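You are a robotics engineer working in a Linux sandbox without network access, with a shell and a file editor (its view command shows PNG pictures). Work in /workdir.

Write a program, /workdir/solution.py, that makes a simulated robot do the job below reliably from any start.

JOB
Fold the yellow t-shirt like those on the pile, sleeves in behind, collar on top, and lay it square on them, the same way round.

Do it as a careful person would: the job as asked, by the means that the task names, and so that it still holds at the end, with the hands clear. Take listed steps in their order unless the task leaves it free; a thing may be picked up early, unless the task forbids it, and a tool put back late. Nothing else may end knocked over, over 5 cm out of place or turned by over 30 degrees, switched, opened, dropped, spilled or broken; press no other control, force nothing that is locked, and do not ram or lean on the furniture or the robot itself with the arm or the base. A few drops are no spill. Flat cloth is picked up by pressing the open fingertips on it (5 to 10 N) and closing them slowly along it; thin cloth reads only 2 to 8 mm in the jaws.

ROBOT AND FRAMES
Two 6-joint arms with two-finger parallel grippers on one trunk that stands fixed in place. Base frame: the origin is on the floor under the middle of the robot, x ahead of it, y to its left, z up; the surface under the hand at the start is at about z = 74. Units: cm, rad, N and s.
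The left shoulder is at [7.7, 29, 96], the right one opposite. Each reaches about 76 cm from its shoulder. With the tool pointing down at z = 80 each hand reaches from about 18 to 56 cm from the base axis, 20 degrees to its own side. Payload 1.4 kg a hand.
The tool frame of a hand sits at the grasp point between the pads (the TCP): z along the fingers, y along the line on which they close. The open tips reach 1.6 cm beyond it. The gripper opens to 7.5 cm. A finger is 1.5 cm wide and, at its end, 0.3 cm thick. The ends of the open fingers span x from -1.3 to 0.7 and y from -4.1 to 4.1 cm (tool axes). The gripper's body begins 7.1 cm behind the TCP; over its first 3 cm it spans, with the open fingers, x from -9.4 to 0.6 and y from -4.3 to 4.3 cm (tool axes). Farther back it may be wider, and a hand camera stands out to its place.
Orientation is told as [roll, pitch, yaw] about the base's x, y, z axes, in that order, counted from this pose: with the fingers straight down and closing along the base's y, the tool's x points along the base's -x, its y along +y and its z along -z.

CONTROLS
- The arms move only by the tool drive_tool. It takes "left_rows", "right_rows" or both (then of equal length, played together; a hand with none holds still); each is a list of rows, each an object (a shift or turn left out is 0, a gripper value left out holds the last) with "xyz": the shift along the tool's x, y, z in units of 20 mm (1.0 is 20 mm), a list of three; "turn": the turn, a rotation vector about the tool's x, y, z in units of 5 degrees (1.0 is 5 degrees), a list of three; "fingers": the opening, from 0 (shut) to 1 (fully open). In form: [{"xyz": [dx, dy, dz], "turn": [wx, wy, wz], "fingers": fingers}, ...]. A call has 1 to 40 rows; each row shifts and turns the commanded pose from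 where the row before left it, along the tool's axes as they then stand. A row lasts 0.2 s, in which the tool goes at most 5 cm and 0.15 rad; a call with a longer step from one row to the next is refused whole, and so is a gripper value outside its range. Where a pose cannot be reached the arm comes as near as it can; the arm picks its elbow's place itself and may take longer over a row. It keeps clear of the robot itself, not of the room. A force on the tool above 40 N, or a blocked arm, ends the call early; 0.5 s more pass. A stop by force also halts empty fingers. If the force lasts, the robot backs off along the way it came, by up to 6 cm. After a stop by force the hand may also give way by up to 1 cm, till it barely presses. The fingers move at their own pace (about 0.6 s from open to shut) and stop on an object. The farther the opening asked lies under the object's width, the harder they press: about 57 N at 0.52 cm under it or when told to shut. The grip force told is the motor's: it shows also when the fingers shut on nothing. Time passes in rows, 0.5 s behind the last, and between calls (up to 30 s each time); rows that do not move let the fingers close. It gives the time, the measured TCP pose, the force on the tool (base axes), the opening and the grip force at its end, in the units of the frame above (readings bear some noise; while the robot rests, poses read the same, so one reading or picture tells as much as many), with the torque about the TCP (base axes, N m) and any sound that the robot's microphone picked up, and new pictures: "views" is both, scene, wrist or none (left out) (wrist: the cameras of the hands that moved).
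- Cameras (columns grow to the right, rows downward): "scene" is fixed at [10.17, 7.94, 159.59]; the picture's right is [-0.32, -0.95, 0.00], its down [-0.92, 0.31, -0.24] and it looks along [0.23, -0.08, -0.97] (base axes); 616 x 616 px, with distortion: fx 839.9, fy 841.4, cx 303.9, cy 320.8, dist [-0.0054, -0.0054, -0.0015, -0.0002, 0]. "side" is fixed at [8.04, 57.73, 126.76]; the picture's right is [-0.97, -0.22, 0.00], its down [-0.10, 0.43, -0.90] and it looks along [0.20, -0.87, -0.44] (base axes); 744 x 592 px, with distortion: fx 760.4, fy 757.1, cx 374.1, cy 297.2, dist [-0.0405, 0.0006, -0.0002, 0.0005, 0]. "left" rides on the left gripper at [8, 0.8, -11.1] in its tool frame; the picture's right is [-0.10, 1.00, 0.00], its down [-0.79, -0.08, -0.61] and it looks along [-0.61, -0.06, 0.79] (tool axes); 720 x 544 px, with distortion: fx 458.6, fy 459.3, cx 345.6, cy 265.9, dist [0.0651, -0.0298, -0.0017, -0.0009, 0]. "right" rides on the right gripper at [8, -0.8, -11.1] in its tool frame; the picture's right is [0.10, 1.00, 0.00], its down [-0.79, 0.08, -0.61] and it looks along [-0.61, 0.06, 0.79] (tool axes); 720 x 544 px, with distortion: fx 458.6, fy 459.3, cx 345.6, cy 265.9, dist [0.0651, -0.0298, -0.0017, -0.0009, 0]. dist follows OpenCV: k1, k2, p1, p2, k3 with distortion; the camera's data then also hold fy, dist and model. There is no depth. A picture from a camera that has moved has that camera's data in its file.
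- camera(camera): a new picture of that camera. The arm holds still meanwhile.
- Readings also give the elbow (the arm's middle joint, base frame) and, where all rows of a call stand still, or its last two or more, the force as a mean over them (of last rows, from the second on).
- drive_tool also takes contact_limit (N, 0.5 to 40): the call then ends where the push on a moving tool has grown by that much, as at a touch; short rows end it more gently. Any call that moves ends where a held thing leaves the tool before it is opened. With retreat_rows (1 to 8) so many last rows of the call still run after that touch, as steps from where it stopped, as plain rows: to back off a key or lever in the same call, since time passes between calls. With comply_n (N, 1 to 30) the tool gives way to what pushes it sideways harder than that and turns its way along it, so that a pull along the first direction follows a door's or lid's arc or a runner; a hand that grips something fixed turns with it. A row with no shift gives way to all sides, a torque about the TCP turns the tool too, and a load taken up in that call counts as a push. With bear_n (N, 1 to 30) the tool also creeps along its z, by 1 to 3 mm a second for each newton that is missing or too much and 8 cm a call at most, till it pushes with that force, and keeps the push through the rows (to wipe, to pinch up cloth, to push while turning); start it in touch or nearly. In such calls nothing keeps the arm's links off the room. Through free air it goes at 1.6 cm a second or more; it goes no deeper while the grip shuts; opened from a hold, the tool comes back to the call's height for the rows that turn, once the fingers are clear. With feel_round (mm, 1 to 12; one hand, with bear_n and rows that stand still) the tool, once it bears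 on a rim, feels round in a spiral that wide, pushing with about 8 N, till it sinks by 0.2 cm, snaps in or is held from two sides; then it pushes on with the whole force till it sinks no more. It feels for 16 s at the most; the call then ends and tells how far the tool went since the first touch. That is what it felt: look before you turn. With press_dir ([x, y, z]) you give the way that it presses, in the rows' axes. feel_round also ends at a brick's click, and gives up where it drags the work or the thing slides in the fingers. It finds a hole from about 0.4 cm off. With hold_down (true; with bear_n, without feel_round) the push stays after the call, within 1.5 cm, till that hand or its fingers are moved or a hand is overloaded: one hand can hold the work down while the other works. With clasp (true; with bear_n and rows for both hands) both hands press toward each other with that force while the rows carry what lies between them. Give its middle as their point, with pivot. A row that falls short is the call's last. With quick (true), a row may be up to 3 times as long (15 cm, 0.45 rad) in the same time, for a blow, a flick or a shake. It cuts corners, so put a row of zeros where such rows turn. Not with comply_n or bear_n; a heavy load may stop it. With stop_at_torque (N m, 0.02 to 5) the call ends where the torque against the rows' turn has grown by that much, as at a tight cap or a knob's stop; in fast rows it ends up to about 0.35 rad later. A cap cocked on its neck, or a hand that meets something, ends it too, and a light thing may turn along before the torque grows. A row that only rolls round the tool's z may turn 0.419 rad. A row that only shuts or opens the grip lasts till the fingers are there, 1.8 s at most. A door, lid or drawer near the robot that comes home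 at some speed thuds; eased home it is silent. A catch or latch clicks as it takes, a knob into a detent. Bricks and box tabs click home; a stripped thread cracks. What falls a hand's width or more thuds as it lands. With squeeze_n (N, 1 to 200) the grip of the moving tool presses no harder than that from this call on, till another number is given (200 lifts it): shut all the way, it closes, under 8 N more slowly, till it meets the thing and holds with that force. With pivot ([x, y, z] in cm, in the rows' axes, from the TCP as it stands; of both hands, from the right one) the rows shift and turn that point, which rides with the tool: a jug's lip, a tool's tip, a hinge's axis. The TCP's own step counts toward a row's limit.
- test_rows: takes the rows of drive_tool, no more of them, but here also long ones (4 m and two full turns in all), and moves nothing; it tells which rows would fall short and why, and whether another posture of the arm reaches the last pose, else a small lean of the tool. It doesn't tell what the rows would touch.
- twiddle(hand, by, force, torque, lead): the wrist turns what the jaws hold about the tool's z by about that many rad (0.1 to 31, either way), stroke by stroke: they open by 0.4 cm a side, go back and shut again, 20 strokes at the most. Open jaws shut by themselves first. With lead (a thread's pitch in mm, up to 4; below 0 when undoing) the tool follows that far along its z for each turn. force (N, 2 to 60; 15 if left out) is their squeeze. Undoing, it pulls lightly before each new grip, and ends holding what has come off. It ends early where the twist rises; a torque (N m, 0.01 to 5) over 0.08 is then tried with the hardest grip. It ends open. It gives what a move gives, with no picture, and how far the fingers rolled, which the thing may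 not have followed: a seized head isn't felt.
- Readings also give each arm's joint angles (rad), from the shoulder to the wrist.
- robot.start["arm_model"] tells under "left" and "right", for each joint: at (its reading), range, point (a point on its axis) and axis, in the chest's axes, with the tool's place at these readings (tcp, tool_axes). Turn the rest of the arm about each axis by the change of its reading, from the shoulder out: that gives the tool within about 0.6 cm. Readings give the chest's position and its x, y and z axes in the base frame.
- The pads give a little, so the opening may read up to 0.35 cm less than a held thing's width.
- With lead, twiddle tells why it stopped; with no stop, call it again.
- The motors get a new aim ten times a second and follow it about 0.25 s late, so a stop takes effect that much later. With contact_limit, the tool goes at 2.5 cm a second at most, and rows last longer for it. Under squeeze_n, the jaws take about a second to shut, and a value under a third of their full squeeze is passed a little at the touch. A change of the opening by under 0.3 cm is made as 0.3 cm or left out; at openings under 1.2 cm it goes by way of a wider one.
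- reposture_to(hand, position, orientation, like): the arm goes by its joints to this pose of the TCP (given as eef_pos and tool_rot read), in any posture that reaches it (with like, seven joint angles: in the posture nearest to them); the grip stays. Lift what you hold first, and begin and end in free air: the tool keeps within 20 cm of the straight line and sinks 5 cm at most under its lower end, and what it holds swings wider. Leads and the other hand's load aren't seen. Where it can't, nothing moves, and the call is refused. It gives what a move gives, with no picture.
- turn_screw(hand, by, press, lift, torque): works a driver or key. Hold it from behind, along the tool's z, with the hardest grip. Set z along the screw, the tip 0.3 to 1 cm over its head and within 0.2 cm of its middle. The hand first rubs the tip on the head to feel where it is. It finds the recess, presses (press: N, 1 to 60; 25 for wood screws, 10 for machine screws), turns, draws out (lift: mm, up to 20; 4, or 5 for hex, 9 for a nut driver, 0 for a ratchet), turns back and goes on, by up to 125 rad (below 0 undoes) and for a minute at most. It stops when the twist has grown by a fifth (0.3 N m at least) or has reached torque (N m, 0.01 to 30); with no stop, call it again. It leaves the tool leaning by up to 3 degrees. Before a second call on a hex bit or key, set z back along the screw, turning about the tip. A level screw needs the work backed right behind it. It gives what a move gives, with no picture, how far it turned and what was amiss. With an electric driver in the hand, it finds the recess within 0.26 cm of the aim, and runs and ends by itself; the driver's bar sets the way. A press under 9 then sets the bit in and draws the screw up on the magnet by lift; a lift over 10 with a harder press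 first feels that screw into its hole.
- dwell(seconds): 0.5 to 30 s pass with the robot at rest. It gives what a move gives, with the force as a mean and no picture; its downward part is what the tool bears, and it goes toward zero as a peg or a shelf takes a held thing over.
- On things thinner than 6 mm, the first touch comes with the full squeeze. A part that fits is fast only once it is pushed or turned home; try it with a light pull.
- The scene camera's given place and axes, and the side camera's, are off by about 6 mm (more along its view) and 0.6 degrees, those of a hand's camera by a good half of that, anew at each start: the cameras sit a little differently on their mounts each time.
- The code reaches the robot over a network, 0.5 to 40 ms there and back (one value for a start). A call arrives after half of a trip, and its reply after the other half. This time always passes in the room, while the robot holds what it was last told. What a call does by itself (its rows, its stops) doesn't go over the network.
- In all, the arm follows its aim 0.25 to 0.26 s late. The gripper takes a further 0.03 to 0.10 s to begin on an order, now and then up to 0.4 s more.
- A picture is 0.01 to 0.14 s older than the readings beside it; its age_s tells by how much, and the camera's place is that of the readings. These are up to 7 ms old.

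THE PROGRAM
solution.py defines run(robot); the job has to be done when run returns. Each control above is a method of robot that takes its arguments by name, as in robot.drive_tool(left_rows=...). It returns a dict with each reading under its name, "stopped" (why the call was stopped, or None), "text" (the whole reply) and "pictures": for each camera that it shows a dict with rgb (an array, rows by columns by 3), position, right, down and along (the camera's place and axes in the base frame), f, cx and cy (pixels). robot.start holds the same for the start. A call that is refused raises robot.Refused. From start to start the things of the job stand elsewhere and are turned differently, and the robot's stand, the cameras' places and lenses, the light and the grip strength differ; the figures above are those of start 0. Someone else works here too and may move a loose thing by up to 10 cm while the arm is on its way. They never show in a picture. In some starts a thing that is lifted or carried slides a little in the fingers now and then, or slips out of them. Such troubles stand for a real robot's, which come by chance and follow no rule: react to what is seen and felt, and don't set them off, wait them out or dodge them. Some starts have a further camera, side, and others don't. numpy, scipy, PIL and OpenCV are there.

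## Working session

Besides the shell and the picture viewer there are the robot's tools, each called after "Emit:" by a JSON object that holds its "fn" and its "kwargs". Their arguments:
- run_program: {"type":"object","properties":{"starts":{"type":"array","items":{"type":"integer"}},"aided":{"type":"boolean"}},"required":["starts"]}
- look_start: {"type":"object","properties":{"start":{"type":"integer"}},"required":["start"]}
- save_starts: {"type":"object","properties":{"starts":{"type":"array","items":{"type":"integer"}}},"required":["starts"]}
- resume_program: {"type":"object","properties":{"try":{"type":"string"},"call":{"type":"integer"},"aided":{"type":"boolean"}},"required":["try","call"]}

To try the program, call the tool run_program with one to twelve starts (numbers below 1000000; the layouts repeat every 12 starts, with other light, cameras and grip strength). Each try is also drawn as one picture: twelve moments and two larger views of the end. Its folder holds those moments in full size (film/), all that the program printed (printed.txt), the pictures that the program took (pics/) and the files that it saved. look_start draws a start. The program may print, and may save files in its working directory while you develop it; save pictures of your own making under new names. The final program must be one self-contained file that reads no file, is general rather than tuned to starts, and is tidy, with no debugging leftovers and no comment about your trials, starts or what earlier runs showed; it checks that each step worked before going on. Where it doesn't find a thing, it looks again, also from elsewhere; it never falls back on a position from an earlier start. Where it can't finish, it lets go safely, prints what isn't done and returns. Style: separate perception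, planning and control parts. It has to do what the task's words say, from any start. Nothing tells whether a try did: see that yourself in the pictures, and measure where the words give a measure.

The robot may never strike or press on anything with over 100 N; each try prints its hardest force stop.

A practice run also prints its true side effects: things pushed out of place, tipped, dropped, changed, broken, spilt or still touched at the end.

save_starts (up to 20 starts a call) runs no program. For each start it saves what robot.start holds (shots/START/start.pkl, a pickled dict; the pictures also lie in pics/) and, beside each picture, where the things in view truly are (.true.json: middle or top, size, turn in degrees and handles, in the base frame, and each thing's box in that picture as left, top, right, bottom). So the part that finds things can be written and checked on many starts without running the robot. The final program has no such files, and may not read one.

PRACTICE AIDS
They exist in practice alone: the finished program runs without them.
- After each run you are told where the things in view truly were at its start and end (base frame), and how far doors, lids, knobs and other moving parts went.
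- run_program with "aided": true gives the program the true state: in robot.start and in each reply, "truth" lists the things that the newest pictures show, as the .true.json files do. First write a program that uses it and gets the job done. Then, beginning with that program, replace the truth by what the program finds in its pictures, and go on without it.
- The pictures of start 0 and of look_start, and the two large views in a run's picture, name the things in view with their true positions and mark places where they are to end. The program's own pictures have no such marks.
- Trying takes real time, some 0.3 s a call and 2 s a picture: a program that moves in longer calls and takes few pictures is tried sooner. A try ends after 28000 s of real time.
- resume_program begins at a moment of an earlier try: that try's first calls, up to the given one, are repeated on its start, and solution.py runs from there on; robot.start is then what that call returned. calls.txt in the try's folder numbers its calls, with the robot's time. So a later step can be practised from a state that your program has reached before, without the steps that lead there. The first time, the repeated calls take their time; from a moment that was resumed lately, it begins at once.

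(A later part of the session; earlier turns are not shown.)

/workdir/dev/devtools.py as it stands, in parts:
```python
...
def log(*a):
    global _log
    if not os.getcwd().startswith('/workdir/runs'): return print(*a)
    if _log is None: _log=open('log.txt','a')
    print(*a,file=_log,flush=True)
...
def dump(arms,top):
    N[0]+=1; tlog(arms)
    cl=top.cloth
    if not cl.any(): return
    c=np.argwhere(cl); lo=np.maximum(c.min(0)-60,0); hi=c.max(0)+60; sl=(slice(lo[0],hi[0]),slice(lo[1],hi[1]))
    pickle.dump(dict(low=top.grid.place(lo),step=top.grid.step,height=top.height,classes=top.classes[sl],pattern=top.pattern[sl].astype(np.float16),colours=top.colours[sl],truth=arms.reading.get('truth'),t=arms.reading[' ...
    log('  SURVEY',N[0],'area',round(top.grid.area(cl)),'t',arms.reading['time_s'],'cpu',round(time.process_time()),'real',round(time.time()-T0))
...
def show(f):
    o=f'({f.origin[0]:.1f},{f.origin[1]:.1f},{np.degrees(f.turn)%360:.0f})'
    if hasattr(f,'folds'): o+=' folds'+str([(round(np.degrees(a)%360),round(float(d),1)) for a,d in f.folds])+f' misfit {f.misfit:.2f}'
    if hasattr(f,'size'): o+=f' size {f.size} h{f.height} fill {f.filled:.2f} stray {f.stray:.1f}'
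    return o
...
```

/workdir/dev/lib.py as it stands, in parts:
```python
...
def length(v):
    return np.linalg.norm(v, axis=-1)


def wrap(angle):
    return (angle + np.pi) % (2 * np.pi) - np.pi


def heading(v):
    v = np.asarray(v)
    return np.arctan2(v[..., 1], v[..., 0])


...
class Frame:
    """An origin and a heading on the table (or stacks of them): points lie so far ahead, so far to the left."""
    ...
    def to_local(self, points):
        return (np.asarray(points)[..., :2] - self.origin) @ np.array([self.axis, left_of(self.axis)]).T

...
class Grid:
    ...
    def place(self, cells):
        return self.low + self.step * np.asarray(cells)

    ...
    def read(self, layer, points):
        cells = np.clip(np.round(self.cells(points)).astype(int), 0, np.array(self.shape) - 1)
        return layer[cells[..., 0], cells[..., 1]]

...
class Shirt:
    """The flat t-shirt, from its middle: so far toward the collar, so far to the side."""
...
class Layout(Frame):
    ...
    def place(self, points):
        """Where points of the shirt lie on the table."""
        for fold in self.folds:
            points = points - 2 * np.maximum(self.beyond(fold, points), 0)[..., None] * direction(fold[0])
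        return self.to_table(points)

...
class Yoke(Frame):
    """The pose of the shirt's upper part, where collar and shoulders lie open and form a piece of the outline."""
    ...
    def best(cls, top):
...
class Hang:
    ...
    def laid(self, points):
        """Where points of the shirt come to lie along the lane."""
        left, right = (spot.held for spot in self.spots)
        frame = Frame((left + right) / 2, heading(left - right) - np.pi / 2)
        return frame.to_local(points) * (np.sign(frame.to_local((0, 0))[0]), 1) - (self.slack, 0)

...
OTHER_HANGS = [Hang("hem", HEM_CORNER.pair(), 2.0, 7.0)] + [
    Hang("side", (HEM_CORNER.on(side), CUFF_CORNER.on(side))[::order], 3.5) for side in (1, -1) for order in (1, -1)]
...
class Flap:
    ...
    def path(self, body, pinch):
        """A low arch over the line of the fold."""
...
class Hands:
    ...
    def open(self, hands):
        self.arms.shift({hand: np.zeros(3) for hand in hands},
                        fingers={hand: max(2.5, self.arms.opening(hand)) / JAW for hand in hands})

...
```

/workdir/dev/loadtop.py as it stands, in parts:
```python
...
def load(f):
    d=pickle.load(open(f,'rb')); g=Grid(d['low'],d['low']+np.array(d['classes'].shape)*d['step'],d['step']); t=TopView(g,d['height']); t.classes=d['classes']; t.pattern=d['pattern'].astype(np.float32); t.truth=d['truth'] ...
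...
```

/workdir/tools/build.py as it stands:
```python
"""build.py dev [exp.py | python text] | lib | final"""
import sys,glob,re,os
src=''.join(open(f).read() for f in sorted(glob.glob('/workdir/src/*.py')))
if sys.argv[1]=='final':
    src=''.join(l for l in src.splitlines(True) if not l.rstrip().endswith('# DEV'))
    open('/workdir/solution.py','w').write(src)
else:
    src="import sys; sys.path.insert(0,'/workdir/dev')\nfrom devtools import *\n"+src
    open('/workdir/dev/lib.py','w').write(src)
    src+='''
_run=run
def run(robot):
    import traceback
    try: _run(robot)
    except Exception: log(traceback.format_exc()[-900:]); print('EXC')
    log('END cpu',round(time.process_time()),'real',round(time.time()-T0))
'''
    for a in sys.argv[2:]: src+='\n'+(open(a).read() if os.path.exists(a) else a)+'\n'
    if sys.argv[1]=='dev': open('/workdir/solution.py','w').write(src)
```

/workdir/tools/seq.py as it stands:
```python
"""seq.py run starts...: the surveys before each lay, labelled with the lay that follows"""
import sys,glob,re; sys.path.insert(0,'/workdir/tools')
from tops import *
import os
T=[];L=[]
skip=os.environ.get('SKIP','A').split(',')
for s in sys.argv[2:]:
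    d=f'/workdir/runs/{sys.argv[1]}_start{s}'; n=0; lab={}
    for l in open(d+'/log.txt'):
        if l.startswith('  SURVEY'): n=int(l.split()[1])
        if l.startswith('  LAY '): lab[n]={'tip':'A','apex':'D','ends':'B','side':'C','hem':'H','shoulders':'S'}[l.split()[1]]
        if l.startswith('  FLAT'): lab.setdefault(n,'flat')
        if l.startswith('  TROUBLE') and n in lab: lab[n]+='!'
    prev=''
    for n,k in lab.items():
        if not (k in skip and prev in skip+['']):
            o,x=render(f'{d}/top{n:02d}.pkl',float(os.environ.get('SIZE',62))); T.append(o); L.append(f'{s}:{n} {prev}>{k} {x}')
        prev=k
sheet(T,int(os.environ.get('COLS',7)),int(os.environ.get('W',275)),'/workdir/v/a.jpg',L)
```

View /workdir/v/a.jpg

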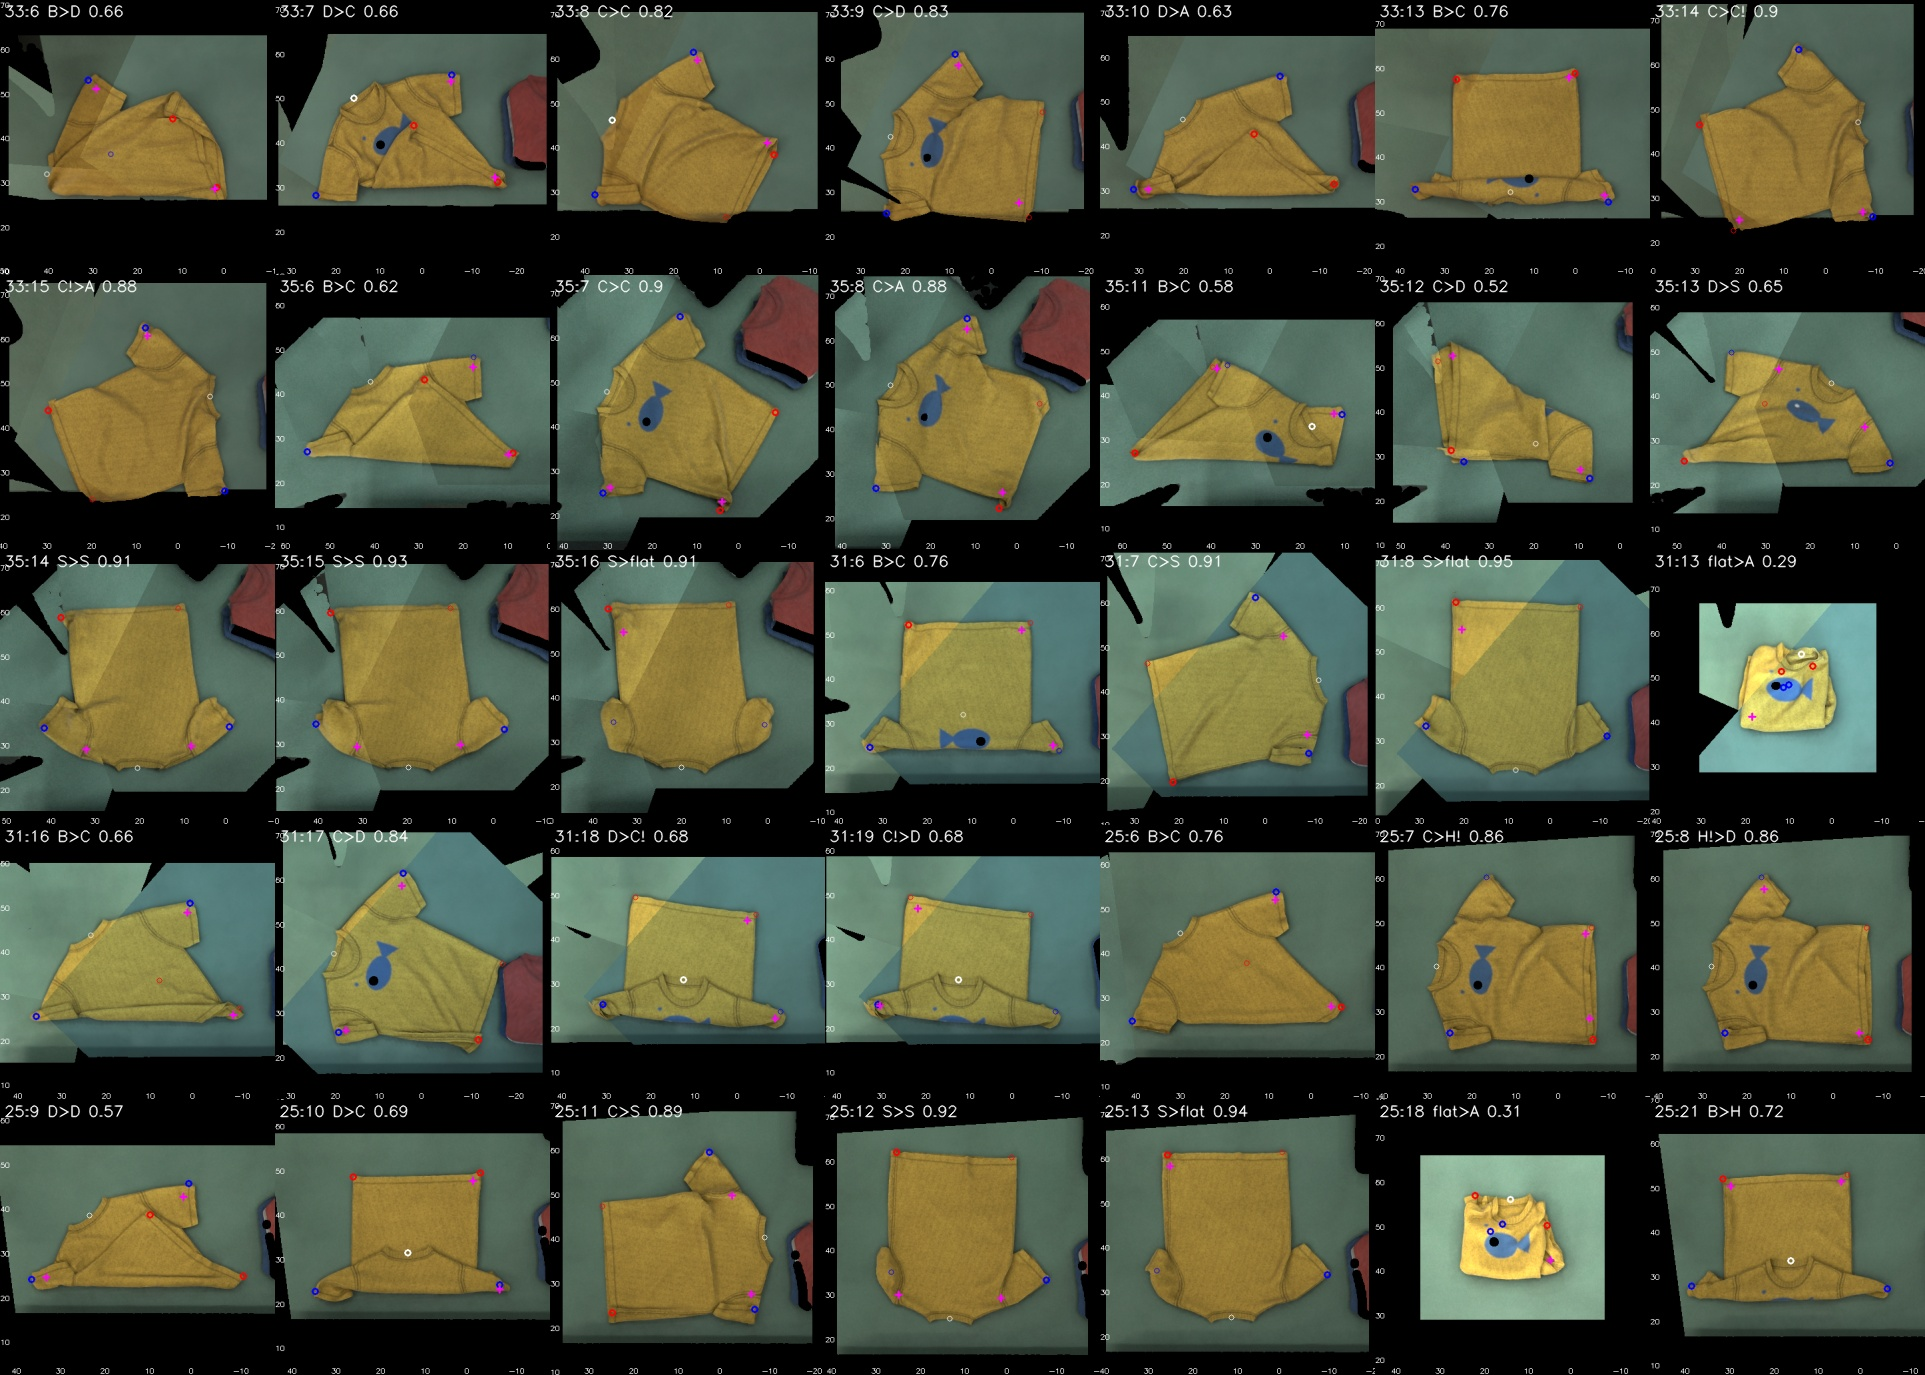

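```bash
cd /workdir && cat > dev/yokes.py <<'E'
import sys; sys.path[:0]=['/workdir/dev']
from loadtop import *
import os
out=[]
for d in sorted(glob.glob('/workdir/runs/08[01]_start*')):
    n=0; prev=''; lab={}
    for l in open(d+'/log.txt'):
        if l.startswith('  SURVEY'): n=int(l.split()[1])
        if l.startswith('  SEEN'): lab[n]=prev
        if l.startswith('  LAY '): prev={'one':'A','tip':'A','apex':'D','ends':'B','side':'C','hem':'H','shoulders':'S'}[l.split()[1]]
    for n,p in lab.items():
        if p in('','A'): continue
        top=load(d+f'/top{n:02d}.pkl'); y=Yoke.best(top); T=[t for t in top.truth if 'yellow' in t['name']][0]
        err=length(y.place(Shirt.NECK)-np.array(T['neck'][:2])); need=np.degrees(wrap(y.turn+(y.face<0)*np.pi))
        pr=length(y.place(Shirt.CHEST)-top.print_at) if top.print_at is not None else -1
        out.append((y.face,round(y.misfit,2),d[-11:-8]+'_'+d.split('start')[-1]+f':{n}',p,round(top.area),round(err,1),round(need),round(pr,1),y.place(Shirt.NECK).round()))
pickle.dump(out,open('/workdir/dev/yokes.pkl','wb'))
for o in sorted(out,key=lambda o:o[:2]):
    if 0.17<o[1]<0.5: print(*o)
E
python3 tools/build.py lib; time python3 dev/yokes.py
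```

```text
-1 0.18 081_24:20 B 582 0.4 145 -1 [40. -4.]
-1 0.18 081_29:17 C 1023 0.4 108 -1 [ 45. -10.]
-1 0.19 081_25:9 D 674 0.2 -141 -1 [39. 24.]
-1 0.19 081_30:10 D 785 0.6 -143 -1 [47. 22.]
-1 0.2 081_27:17 B 775 0.8 -146 -1 [44. 16.]
-1 0.21 080_23:6 B 632 10.9 -166 -1 [50. 18.]
-1 0.22 080_19:6 B 893 0.8 141 -1 [45.  2.]
-1 0.22 081_27:11 C 974 0.9 -115 -1 [45. 18.]
-1 0.22 081_27:12 S 974 0.9 -115 -1 [45. 18.]
-1 0.23 080_23:7 B 897 0.3 -142 -1 [46. 43.]
-1 0.24 080_17:8 S 1103 10.1 14 -1 [25. -9.]
-1 0.25 080_12:20 C 923 0.5 -131 -1 [53. 28.]
-1 0.25 080_17:11 S 1069 10.5 6 -1 [23. -8.]
-1 0.25 081_30:16 H 992 0.4 171 -1 [63. 11.]
-1 0.26 080_17:22 S 1103 0.3 -2 -1 [25.  1.]
-1 0.26 080_20:19 B 499 14.7 -168 -1 [53.  6.]
-1 0.26 080_22:12 S 1059 10.5 -36 -1 [40. 37.]
-1 0.27 080_20:14 D 961 8.8 -102 -1 [41. 25.]
-1 0.27 080_23:19 C 1153 9.5 -111 -1 [47. 39.]
-1 0.27 081_32:6 B 702 9.2 146 -1 [43.  3.]
-1 0.27 081_32:11 S 696 0.2 -7 -1 [25.  7.]
-1 0.28 080_12:12 S 1056 0.3 -3 -1 [24. -1.]
-1 0.28 080_19:8 H 948 0.8 176 -1 [58.  9.]
-1 0.28 081_28:11 C 1011 0.4 -110 -1 [46. 19.]
-1 0.28 081_33:6 B 804 37.9 118 -1 [40.  4.]
-1 0.28 081_34:15 S 582 0.0 -19 -1 [36. 26.]
-1 0.29 080_15:9 C 844 12.4 54 -1 [44. 15.]
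-1 0.29 080_16:13 S 1088 10.7 -20 -1 [26. 11.]
-1 0.29 080_18:12 S 991 0.7 0 -1 [28. 11.]
-1 0.29 081_27:9 D 650 7.1 -103 -1 [34. 24.]
-1 0.3 080_12:6 B 629 9.6 147 -1 [41. -2.]
-1 0.3 080_16:22 S 636 9.7 7 -1 [ 27. -10.]
-1 0.3 080_21:6 B 937 9.0 -100 -1 [42. 31.]
-1 0.3 081_27:6 B 966 8.7 -102 -1 [39. 28.]
-1 0.3 081_28:10 D 805 39.3 109 -1 [ 37. -15.]
-1 0.3 081_33:14 C 1066 0.6 101 -1 [47. -7.]
-1 0.3 081_33:15 C 1046 0.6 102 -1 [47. -7.]
-1 0.31 080_20:20 B 987 9.3 -7 -1 [20. 18.]
-1 0.32 080_12:19 B 697 11.4 -166 -1 [44.  2.]
-1 0.32 080_15:10 D 1037 6.2 3 -1 [19. -0.]
-1 0.32 080_20:10 S 518 35.0 174 -1 [57.  7.]
-1 0.32 080_21:10 S 982 9.3 0 -1 [32. 18.]
-1 0.32 080_21:13 S 1005 8.3 6 -1 [33.  0.]
-1 0.33 080_15:13 S 849 20.9 94 -1 [ 46. -12.]
-1 0.33 080_22:17 C 954 13.2 -20 -1 [35. 16.]
-1 0.33 080_22:19 C 954 13.3 -19 -1 [35. 16.]
-1 0.33 080_22:44 C 954 13.3 -19 -1 [35. 16.]
-1 0.33 080_22:45 C 954 13.3 -19 -1 [35. 16.]
-1 0.33 080_22:46 C 954 13.3 -20 -1 [35. 16.]
-1 0.33 080_22:51 C 954 13.3 -19 -1 [35. 16.]
-1 0.33 080_22:56 C 955 13.2 -19 -1 [35. 16.]
-1 0.33 080_22:80 C 954 13.3 -19 -1 [35. 16.]
-1 0.33 080_22:97 C 954 13.3 -19 -1 [35. 16.]
-1 0.33 080_23:10 B 780 36.2 -119 -1 [35. 47.]
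-1 0.33 081_30:6 B 914 7.0 -98 -1 [43. 36.]
-1 0.34 080_14:15 B 873 9.6 -160 -1 [49. 16.]
-1 0.34 080_18:26 S 940 12.8 3 -1 [32. -2.]
-1 0.34 080_22:7 D 851 2.3 -149 -1 [63. 45.]
-1 0.34 080_22:15 S 954 13.3 -19 -1 [35. 16.]
-1 0.34 080_22:16 C 954 13.3 -19 -1 [35. 16.]
-1 0.34 080_22:18 C 954 13.3 -19 -1 [35. 16.]
-1 0.34 080_22:20 C 955 13.3 -19 -1 [35. 16.]
-1 0.34 080_22:21 C 954 13.3 -19 -1 [35. 16.]
-1 0.34 080_22:22 C 954 13.3 -19 -1 [35. 16.]
-1 0.34 080_22:23 C 954 13.3 -20 -1 [35. 16.]
-1 0.34 080_22:24 C 954 13.3 -19 -1 [35. 16.]
-1 0.34 080_22:25 C 954 13.3 -19 -1 [35. 16.]
-1 0.34 080_22:26 C 954 13.3 -19 -1 [35. 16.]
-1 0.34 080_22:27 C 954 13.3 -19 -1 [35. 16.]
-1 0.34 080_22:28 C 954 13.3 -19 -1 [35. 16.]
-1 0.34 080_22:29 C 954 13.3 -19 -1 [35. 16.]
-1 0.34 080_22:30 C 954 13.3 -19 -1 [35. 16.]
-1 0.34 080_22:31 C 954 13.3 -20 -1 [35. 16.]
-1 0.34 080_22:32 C 954 13.2 -20 -1 [35. 16.]
-1 0.34 080_22:33 C 954 13.2 -20 -1 [35. 16.]
-1 0.34 080_22:34 C 954 13.3 -19 -1 [35. 16.]
-1 0.34 080_22:35 C 954 13.3 -19 -1 [35. 16.]
-1 0.34 080_22:36 C 954 13.3 -20 -1 [35. 16.]
-1 0.34 080_22:37 C 954 13.2 -20 -1 [35. 16.]
-1 0.34 080_22:38 C 954 13.3 -20 -1 [35. 16.]
-1 0.34 080_22:39 C 954 13.3 -19 -1 [35. 16.]
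-1 0.34 080_22:40 C 954 13.3 -19 -1 [35. 16.]
-1 0.34 080_22:41 C 954 13.3 -19 -1 [35. 16.]
-1 0.34 080_22:42 C 954 13.3 -19 -1 [35. 16.]
-1 0.34 080_22:43 C 954 13.3 -19 -1 [35. 16.]
-1 0.34 080_22:47 C 954 13.2 -20 -1 [35. 16.]
-1 0.34 080_22:48 C 954 13.3 -19 -1 [35. 16.]
-1 0.34 080_22:49 C 954 13.3 -19 -1 [35. 16.]
-1 0.34 080_22:50 C 954 13.3 -19 -1 [35. 16.]
-1 0.34 080_22:52 C 954 13.2 -20 -1 [35. 16.]
-1 0.34 080_22:53 C 954 13.3 -19 -1 [35. 16.]
-1 0.34 080_22:54 C 954 13.2 -20 -1 [35. 16.]
-1 0.34 080_22:55 C 954 13.3 -19 -1 [35. 16.]
-1 0.34 080_22:57 C 954 13.3 -19 -1 [35. 16.]
-1 0.34 080_22:58 C 954 13.3 -19 -1 [35. 16.]
-1 0.34 080_22:59 C 954 13.3 -19 -1 [35. 16.]
-1 0.34 080_22:60 C 954 13.3 -20 -1 [35. 16.]
-1 0.34 080_22:61 C 954 13.2 -20 -1 [35. 16.]
-1 0.34 080_22:62 C 954 13.3 -19 -1 [35. 16.]
-1 0.34 080_22:63 C 954 13.3 -19 -1 [35. 16.]
-1 0.34 080_22:64 C 954 13.3 -19 -1 [35. 16.]
-1 0.34 080_22:65 C 954 13.3 -19 -1 [35. 16.]
-1 0.34 080_22:66 C 954 13.2 -20 -1 [35. 16.]
-1 0.34 080_22:67 C 954 13.3 -19 -1 [35. 16.]
-1 0.34 080_22:68 C 954 13.3 -19 -1 [35. 16.]
-1 0.34 080_22:69 C 954 13.3 -19 -1 [35. 16.]
-1 0.34 080_22:70 C 954 13.3 -19 -1 [35. 16.]
-1 0.34 080_22:71 C 954 13.3 -19 -1 [35. 16.]
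-1 0.34 080_22:72 C 954 13.3 -19 -1 [35. 16.]
-1 0.34 080_22:73 C 954 13.3 -19 -1 [35. 16.]
-1 0.34 080_22:74 C 954 13.3 -19 -1 [35. 16.]
-1 0.34 080_22:75 C 954 13.3 -19 -1 [35. 16.]
-1 0.34 080_22:76 C 954 13.3 -19 -1 [35. 16.]
-1 0.34 080_22:77 C 954 13.3 -19 -1 [35. 16.]
-1 0.34 080_22:78 C 954 13.2 -20 -1 [35. 16.]
-1 0.34 080_22:79 C 954 13.3 -19 -1 [35. 16.]
-1 0.34 080_22:81 C 954 13.3 -19 -1 [35. 16.]
-1 0.34 080_22:82 C 954 13.3 -19 -1 [35. 16.]
-1 0.34 080_22:83 C 954 13.3 -19 -1 [35. 16.]
-1 0.34 080_22:84 C 954 13.2 -19 -1 [35. 16.]
-1 0.34 080_22:85 C 954 13.2 -19 -1 [35. 16.]
-1 0.34 080_22:86 C 954 13.3 -19 -1 [35. 16.]
-1 0.34 080_22:87 C 954 13.3 -19 -1 [35. 16.]
-1 0.34 080_22:88 C 954 13.3 -19 -1 [35. 16.]
-1 0.34 080_22:89 C 954 13.3 -19 -1 [35. 16.]
-1 0.34 080_22:90 C 954 13.3 -20 -1 [35. 16.]
-1 0.34 080_22:91 C 954 13.3 -19 -1 [35. 16.]
-1 0.34 080_22:92 C 954 13.3 -19 -1 [35. 16.]
-1 0.34 080_22:93 C 954 13.3 -19 -1 [35. 16.]
-1 0.34 080_22:94 C 954 13.3 -19 -1 [35. 16.]
-1 0.34 080_22:95 C 954 13.2 -20 -1 [35. 16.]
-1 0.34 080_22:96 C 954 13.3 -19 -1 [35. 16.]
-1 0.34 080_22:98 C 954 13.2 -19 -1 [35. 16.]
-1 0.34 080_22:99 C 954 13.3 -19 -1 [35. 16.]
-1 0.34 080_22:100 C 954 13.3 -19 -1 [35. 16.]
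-1 0.34 080_23:11 D 801 12.2 88 -1 [32.  3.]
-1 0.35 080_15:20 S 1016 1.3 -1 -1 [25.  4.]
-1 0.35 080_16:10 S 933 20.3 89 -1 [ 44. -19.]
-1 0.35 080_18:9 S 928 14.5 1 -1 [32. -3.]
-1 0.35 080_18:23 S 942 13.9 -4 -1 [30. -0.]
-1 0.35 080_23:14 S 1021 1.1 -8 -1 [23. 22.]
-1 0.35 081_28:9 S 763 37.8 128 -1 [ 49. -12.]
-1 0.36 080_13:10 B 722 16.9 -162 -1 [49. 24.]
-1 0.37 080_15:23 S 1048 28.3 -95 -1 [50. 21.]
-1 0.37 081_28:7 D 839 10.8 94 -1 [ 36. -18.]
-1 0.37 081_31:18 D 826 18.5 4 -1 [21. -3.]
-1 0.37 081_31:19 C 826 18.5 4 -1 [21. -3.]
-1 0.37 081_35:12 C 640 21.9 -79 -1 [38. 41.]
-1 0.38 080_12:9 S 1069 15.8 56 -1 [ 30. -14.]
-1 0.38 080_15:7 D 826 12.0 -2 -1 [24.  2.]
-1 0.38 080_15:8 C 818 11.5 -2 -1 [24.  2.]
-1 0.38 080_18:6 B 795 37.3 110 -1 [36.  2.]
-1 0.38 081_25:21 B 869 19.6 178 -1 [53. 14.]
-1 0.39 081_30:15 D 883 15.2 -7 -1 [29. 26.]
-1 0.4 080_20:13 B 643 34.1 124 -1 [36.  2.]
-1 0.41 080_13:22 B 765 13.4 177 -1 [49. 14.]
-1 0.41 081_25:10 D 829 13.6 4 -1 [23.  4.]
1 0.18 080_15:18 H 940 0.2 -4 0.2 [57. -0.]
1 0.18 080_18:24 H 944 0.1 -3 0.9 [60. 14.]
1 0.19 080_14:20 C 1017 0.2 51 0.6 [55. 25.]
1 0.19 080_18:21 B 855 0.3 37 0.8 [50. 28.]
1 0.19 081_30:9 C 967 0.1 68 2.1 [49. 32.]
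1 0.2 080_14:10 C 960 0.4 46 0.8 [54. 22.]
1 0.2 080_16:11 H 1033 0.1 0 0.7 [58.  1.]
1 0.2 080_18:27 H 899 1.5 -4 1.8 [58. 13.]
1 0.2 080_22:13 D 1079 0.2 -87 0.6 [47. 12.]
1 0.2 080_23:18 B 817 0.3 40 0.3 [46. 43.]
1 0.2 081_29:6 B 670 0.2 -50 2.2 [ 37. -13.]
1 0.21 080_12:13 H 983 0.0 1 1.0 [56. -0.]
1 0.21 080_14:11 C 863 0.5 39 0.6 [53. 20.]
1 0.21 080_18:7 H 915 0.4 5 0.9 [61. 14.]
1 0.22 080_18:13 H 927 0.2 -3 1.8 [61. 11.]
1 0.22 080_21:11 H 912 0.8 -11 1.0 [61.  5.]
1 0.22 080_23:12 C 1059 0.7 -73 0.6 [44.  0.]
1 0.23 080_12:10 H 981 0.3 -1 0.9 [57.  0.]
1 0.24 080_13:7 C 1064 0.6 54 0.8 [51. 29.]
1 0.24 080_15:21 H 874 1.3 10 0.7 [55.  4.]
1 0.24 080_19:7 D 867 0.2 -179 1.4 [23.  7.]
1 0.24 081_27:13 C 1073 0.5 76 1.1 [44. 18.]
1 0.24 081_27:14 H 1073 0.5 76 1.1 [44. 18.]
1 0.24 081_35:13 D 766 0.5 -34 0.7 [43. 15.]
1 0.25 080_14:18 C 982 0.2 52 0.2 [53. 24.]
1 0.25 080_15:11 H 896 0.1 -6 0.8 [57.  0.]
1 0.25 081_27:18 C 1037 0.5 80 0.7 [42. 19.]
1 0.25 081_32:21 S 372 0.1 -3 1.1 [57.  7.]
1 0.26 080_14:19 C 983 0.1 51 0.3 [54. 25.]
1 0.26 080_20:21 H 920 0.1 -2 0.3 [57.  7.]
1 0.26 081_29:12 S 391 0.7 -7 0.7 [57.  0.]
1 0.27 080_18:10 H 867 0.5 -1 1.4 [58. 10.]
1 0.27 080_22:6 B 623 9.6 11 3.3 [52. 39.]
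1 0.27 081_28:8 H 936 14.8 -68 3.3 [ 47. -14.]
1 0.28 080_15:24 H 984 0.4 -3 1.1 [58.  1.]
1 0.28 080_16:14 H 831 1.0 -1 3.4 [57.  1.]
1 0.28 080_17:9 C 933 1.9 78 2.4 [46.  7.]
1 0.28 081_28:18 S 384 0.6 0 0.8 [57.  1.]
1 0.31 080_13:19 S 330 0.7 -5 0.3 [55. 10.]
1 0.31 080_21:7 H 947 4.5 16 2.1 [61. 14.]
1 0.31 081_25:18 S 367 17.5 -176 3.2 [39. 13.]
1 0.31 081_27:7 H 982 0.3 9 0.7 [57.  6.]
1 0.31 081_30:7 H 908 10.9 -68 2.9 [51.  3.]
1 0.32 080_15:14 D 626 0.4 -53 4.4 [38. -9.]
1 0.32 080_21:19 B 970 1.0 -100 0.6 [36. -8.]
1 0.32 081_27:8 H 795 2.5 15 3.0 [56.  9.]
1 0.32 081_31:13 S 366 17.3 -177 1.2 [39. 11.]
1 0.33 080_17:12 H 846 14.2 -53 3.6 [ 52. -11.]
1 0.33 081_24:17 S 349 18.1 -172 1.9 [41. -1.]
1 0.34 081_26:18 S 355 17.9 177 2.2 [42. 11.]
1 0.35 080_14:17 C 1081 0.6 51 0.4 [55. 25.]
1 0.35 080_23:15 D 994 0.5 -75 0.9 [45. 11.]
1 0.35 081_27:10 D 775 1.2 40 1.9 [45. 13.]
1 0.35 081_27:19 H 808 0.6 11 2.4 [57.  4.]
1 0.36 080_20:15 H 898 2.8 26 2.2 [54. 11.]
1 0.36 081_33:7 D 778 9.3 15 4.0 [54.  7.]
1 0.41 081_28:6 B 570 10.2 -72 4.0 [ 35. -14.]
1 0.45 080_14:16 C 978 1.3 43 1.9 [52. 26.]
real	0m16.707s
user	0m16.386s
sys	0m0.216s
```

```bash
cd /workdir && cat > dev/cstats.py <<'E'
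import sys; sys.path[:0]=['/workdir/dev']
from loadtop import *
import devtools, os
devtools.log=lambda *a:None
import lib; lib.log=lambda *a:None
np.set_printoptions(precision=0)
for d in sorted(glob.glob('/workdir/runs/08[01]_start*')):
    n=0; prev=None; seen=set(); rows=[]
    L=open(d+'/log.txt').read().split('\n')
    for i,l in enumerate(L):
        if l.startswith('  SURVEY'): n=int(l.split()[1])
        if l.startswith('  LAY ') or l.startswith('  RELANE'):
            if l.startswith('  LAY '): kind=l.split()[1]; c=l.split()[-1]
            x,y,a=map(float,re.search(r'\((.*?)\)',l)[1].split(',')); prev=(kind,Frame(np.array([x,y]),np.radians(a)),c)
        if l.startswith('  TROUBLE'): prev=None
        if l.startswith('  SEEN') and prev and prev[0]=='side' and '081' in d:
            top=load(d+f'/top{n:02d}.pkl'); y=Yoke.best(top); T=[t for t in top.truth if 'yellow' in t['name']][0]
            lane=prev[1]; neck=lane.to_local(np.array(T['neck'][:2])); opts=[' '.join(x.split()[1:4]) for x in L[i+1:i+4] if 'option sh' in x or 'option hem' in x]
            print(d[-11:-8],d.split('start')[-1],n,'lane',show(lane),prev[2],'neck',neck,'turn',round(np.degrees(wrap(y.turn-lane.turn))),y.face,round(y.misfit,2),'hem',lane.to_local(np.array(T['own_corners'])[:2,:2]).ravel(),opts); prev=None
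for h in OTHER_HANGS[1:]: print(h.laid(Shirt.NECK),np.degrees(heading(h.laid(Shirt.NECK)-h.laid(np.zeros(2)))),h.laid(np.array([Shirt.HEM,Shirt.HEM*(1,-1)])).ravel(),h.width)
E
python3 dev/cstats.py
```

```text
081 25 7 lane (24.0,9.0,0) 14.2 neck [16. 19.] turn 80 1 0.17 hem [ -0. -16.  25. -16.] ['shoulders 31.2 82', 'hem 2.1 93']
081 25 11 lane (24.0,7.5,0) 13.0 neck [ 16. -17.] turn -81 -1 0.09 hem [-0. 18. 24. 20.] ['shoulders 2.8 101', 'hem 33.2 92']
081 26 7 lane (25.5,6.0,0) 13.7 neck [19. 17.] turn 79 1 0.12 hem [ -0. -17.  22. -22.] ['shoulders 23.7 79', 'hem 3.7 80']
081 26 8 lane (25.5,7.5,0) 11.9 neck [16. 20.] turn 82 -1 0.11 hem [ 27. -18.  -1. -16.] ['shoulders 2.6 -98', 'hem 5.6 -96']
081 27 11 lane (25.5,1.5,0) 11.8 neck [19. 17.] turn 65 -1 0.22 hem [ 19. -16.  -2.  -9.] ['shoulders 4.0 -114']
081 27 13 lane (25.5,1.5,0) 10.1 neck [18. 17.] turn 76 1 0.24 hem [ -2. -14.  24. -17.] ['shoulders 9.5 76', 'hem 3.0 84']
081 27 18 lane (25.5,1.5,0) 10.1 neck [16. 18.] turn 80 1 0.25 hem [ -0. -15.  22. -15.] ['shoulders 9.5 80', 'hem 3.4 91']
081 28 11 lane (25.5,3.0,0) 7.4 neck [20. 16.] turn 70 -1 0.28 hem [ 21. -18.   3. -15.] ['shoulders 3.3 -111']
081 29 17 lane (25.5,4.5,0) 11.9 neck [ 20. -15.] turn -72 -1 0.18 hem [-0. 16. 22. 18.] ['shoulders 3.0 109']
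081 30 9 lane (28.5,18.0,350) 12.9 neck [18. 17.] turn 78 1 0.19 hem [  2. -15.  23. -14.] ['shoulders 43.3 66', 'hem 22.7 89']
081 30 11 lane (27.0,16.5,350) 15.5 neck [17. 21.] turn 79 1 0.16 hem [ -3. -12.  19. -16.] ['shoulders 47.1 68', 'hem 5.2 70']
081 31 7 lane (25.5,4.5,0) 13.2 neck [ 17. -16.] turn -76 -1 0.07 hem [-6. 17. 21. 23.] ['shoulders 2.9 104', 'hem 38.8 102']
081 31 17 lane (25.5,4.5,0) 12.8 neck [18. 16.] turn 72 1 0.13 hem [ -1. -17.  16. -22.] ['shoulders 5.2 72']
081 32 7 lane (25.5,4.5,0) 7.9 neck [ 18. -19.] turn -80 -1 0.08 hem [ 0. 15. 26. 16.] ['shoulders 2.9 100', 'hem 15.5 88']
081 33 8 lane (28.5,21.0,350) 13.3 neck [15. 16.] turn 74 -1 0.13 hem [ 14. -21.  -2. -13.] ['shoulders 31.7 -117']
081 33 9 lane (25.5,6.0,0) 17.9 neck [17. 18.] turn 74 1 0.17 hem [ -1. -14.  23. -17.] ['shoulders 19.4 73']
081 33 14 lane (25.5,4.5,0) 14.0 neck [ 22. -11.] turn -79 -1 0.3 hem [-3. 17. 21. 25.] ['hem 43.2 107']
081 35 7 lane (25.5,18.0,350) 14.4 neck [20. 16.] turn 78 1 0.15 hem [ -2. -14.  22. -22.] ['shoulders 46.9 69']
081 35 8 lane (25.5,18.0,350) 14.4 neck [22. 15.] turn 71 1 0.11 hem [ -1. -14.  24. -19.] ['shoulders 39.3 62', 'hem 8.6 80']
081 35 12 lane (27.0,24.0,350) 12.5 neck [ 7. -3.] turn 111 -1 0.37 hem [21. 22.  2. 15.] []
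[ 22. -17.] -72.65283038455559 [-2. 14. 25. 22.] 25.76886589810105
[22. 17.] 72.65283038455554 [ -2. -14.  25. -22.] 25.76886589810105
[ 22. -17.] -72.65283038455556 [25. 22. -2. 14.] 25.76886589810105
[22. 17.] 72.65283038455554 [ 25. -22.  -2. -14.] 25.76886589810105
```

```bash
cd /workdir && for s in 24 25 26 27 28 29 30 31 32 33 34 35; do echo "$s: $(grep -h '  LAY \|RELANE' runs/081_start$s/log.txt | grep -v tip | awk '{ if ($1=="LAY") printf "%s%s%s ", substr($2,1,2),$3,$4; else printf "R%s ",$2}' | tr ' ' '\n' | awk '!s[$0]++' | tr '\n' ' ')"; done; SKIP=A,B python3 tools/seq.py 081 34 28 24 32
```

```text
24: en(27.0,6.0,0)0.7 sh(28.5,0.0,0)2.5 R(28.5,0.0,0) ap(25.5,0.0,0)1.3 sh(28.5,1.5,0)2.5 
25: en(27.0,18.0,0)1.0 si(25.5,16.5,350)14.2 R(24.0,9.0,0) he(25.5,12.0,0)0.9 ap(25.5,10.5,0)1.5 si(37.5,46.5,300)13.0 R(24.0,7.5,0) sh(28.5,12.0,0)3.2 R(28.5,12.0,0) en(27.0,15.0,0)0.9 he(27.0,9.0,0)0.9 R(27.0,9.0,0) 
26: en(27.0,13.5,0)0.9 si(24.0,6.0,0)13.7 R(25.5,6.0,0) si(25.5,7.5,0)11.9 R(25.5,7.5,0) sh(28.5,9.0,0)3.0 R(28.5,9.0,0) 
27: en(27.0,9.0,0)0.7 R(27.0,9.0,0) he(25.5,3.0,0)0.7 R(25.5,3.0,0) ap(27.0,4.5,0)1.6 R(27.0,4.5,0) si(25.5,1.5,0)11.8 R(25.5,1.5,0) sh(28.5,6.0,0)2.7 si(25.5,1.5,0)10.1 
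28: en(31.5,4.5,350)1.0 ap(25.5,0.0,0)1.4 R(25.5,0.0,0) he(25.5,1.5,0)0.7 sh(28.5,0.0,0)2.4 R(28.5,0.0,0) si(25.5,3.0,0)7.4 R(25.5,3.0,0) 
29: en(27.0,3.0,0)0.6 sh(28.5,0.0,0)2.4 R(28.5,0.0,0) si(25.5,-3.0,0)8.5 si(25.5,1.5,0)11.9 R(25.5,4.5,0) 
30: en(31.5,15.0,0)1.3 R(31.5,15.0,0) he(30.0,12.0,0)1.3 R(30.0,16.5,350) ap(31.5,16.5,350)2.9 si(28.5,16.5,350)12.9 R(28.5,18.0,350) ap(30.0,10.5,0)2.5 R(30.0,12.0,0) si(25.5,18.0,350)15.5 R(27.0,16.5,350) ap(30.0,12.0,0)2.4 
31: en(27.0,13.5,0)0.9 si(37.5,45.0,300)13.2 R(25.5,4.5,0) sh(28.5,9.0,0)2.9 si(24.0,4.5,0)12.8 ap(25.5,7.5,0)1.4 R(25.5,7.5,0) ap(25.5,7.5,0)1.5 
32: en(27.0,12.0,0)0.8 si(25.5,4.5,0)7.9 R(25.5,4.5,0) sh(28.5,6.0,0)2.7 R(28.5,6.0,0) R(27.0,12.0,0) 
33: en(31.5,15.0,0)1.2 ap(31.5,6.0,0)2.5 R(31.5,6.0,0) si(28.5,15.0,350)13.3 R(28.5,21.0,350) si(27.0,13.5,350)17.9 R(25.5,6.0,0) si(37.5,46.5,300)14.0 R(25.5,4.5,0) 
34: en(34.5,34.5,350)8.9 si(40.5,43.5,300)27.9 sh(39.0,27.0,340)10.0 R(34.5,34.5,350) si(39.0,46.5,300)27.7 
35: en(27.0,31.5,0)2.3 si(25.5,18.0,350)14.4 ap(25.5,24.0,0)2.9 R(25.5,25.5,0) si(27.0,22.5,350)12.5 R(27.0,24.0,350) ap(25.5,24.0,0)2.6 sh(28.5,19.5,0)4.7 
```

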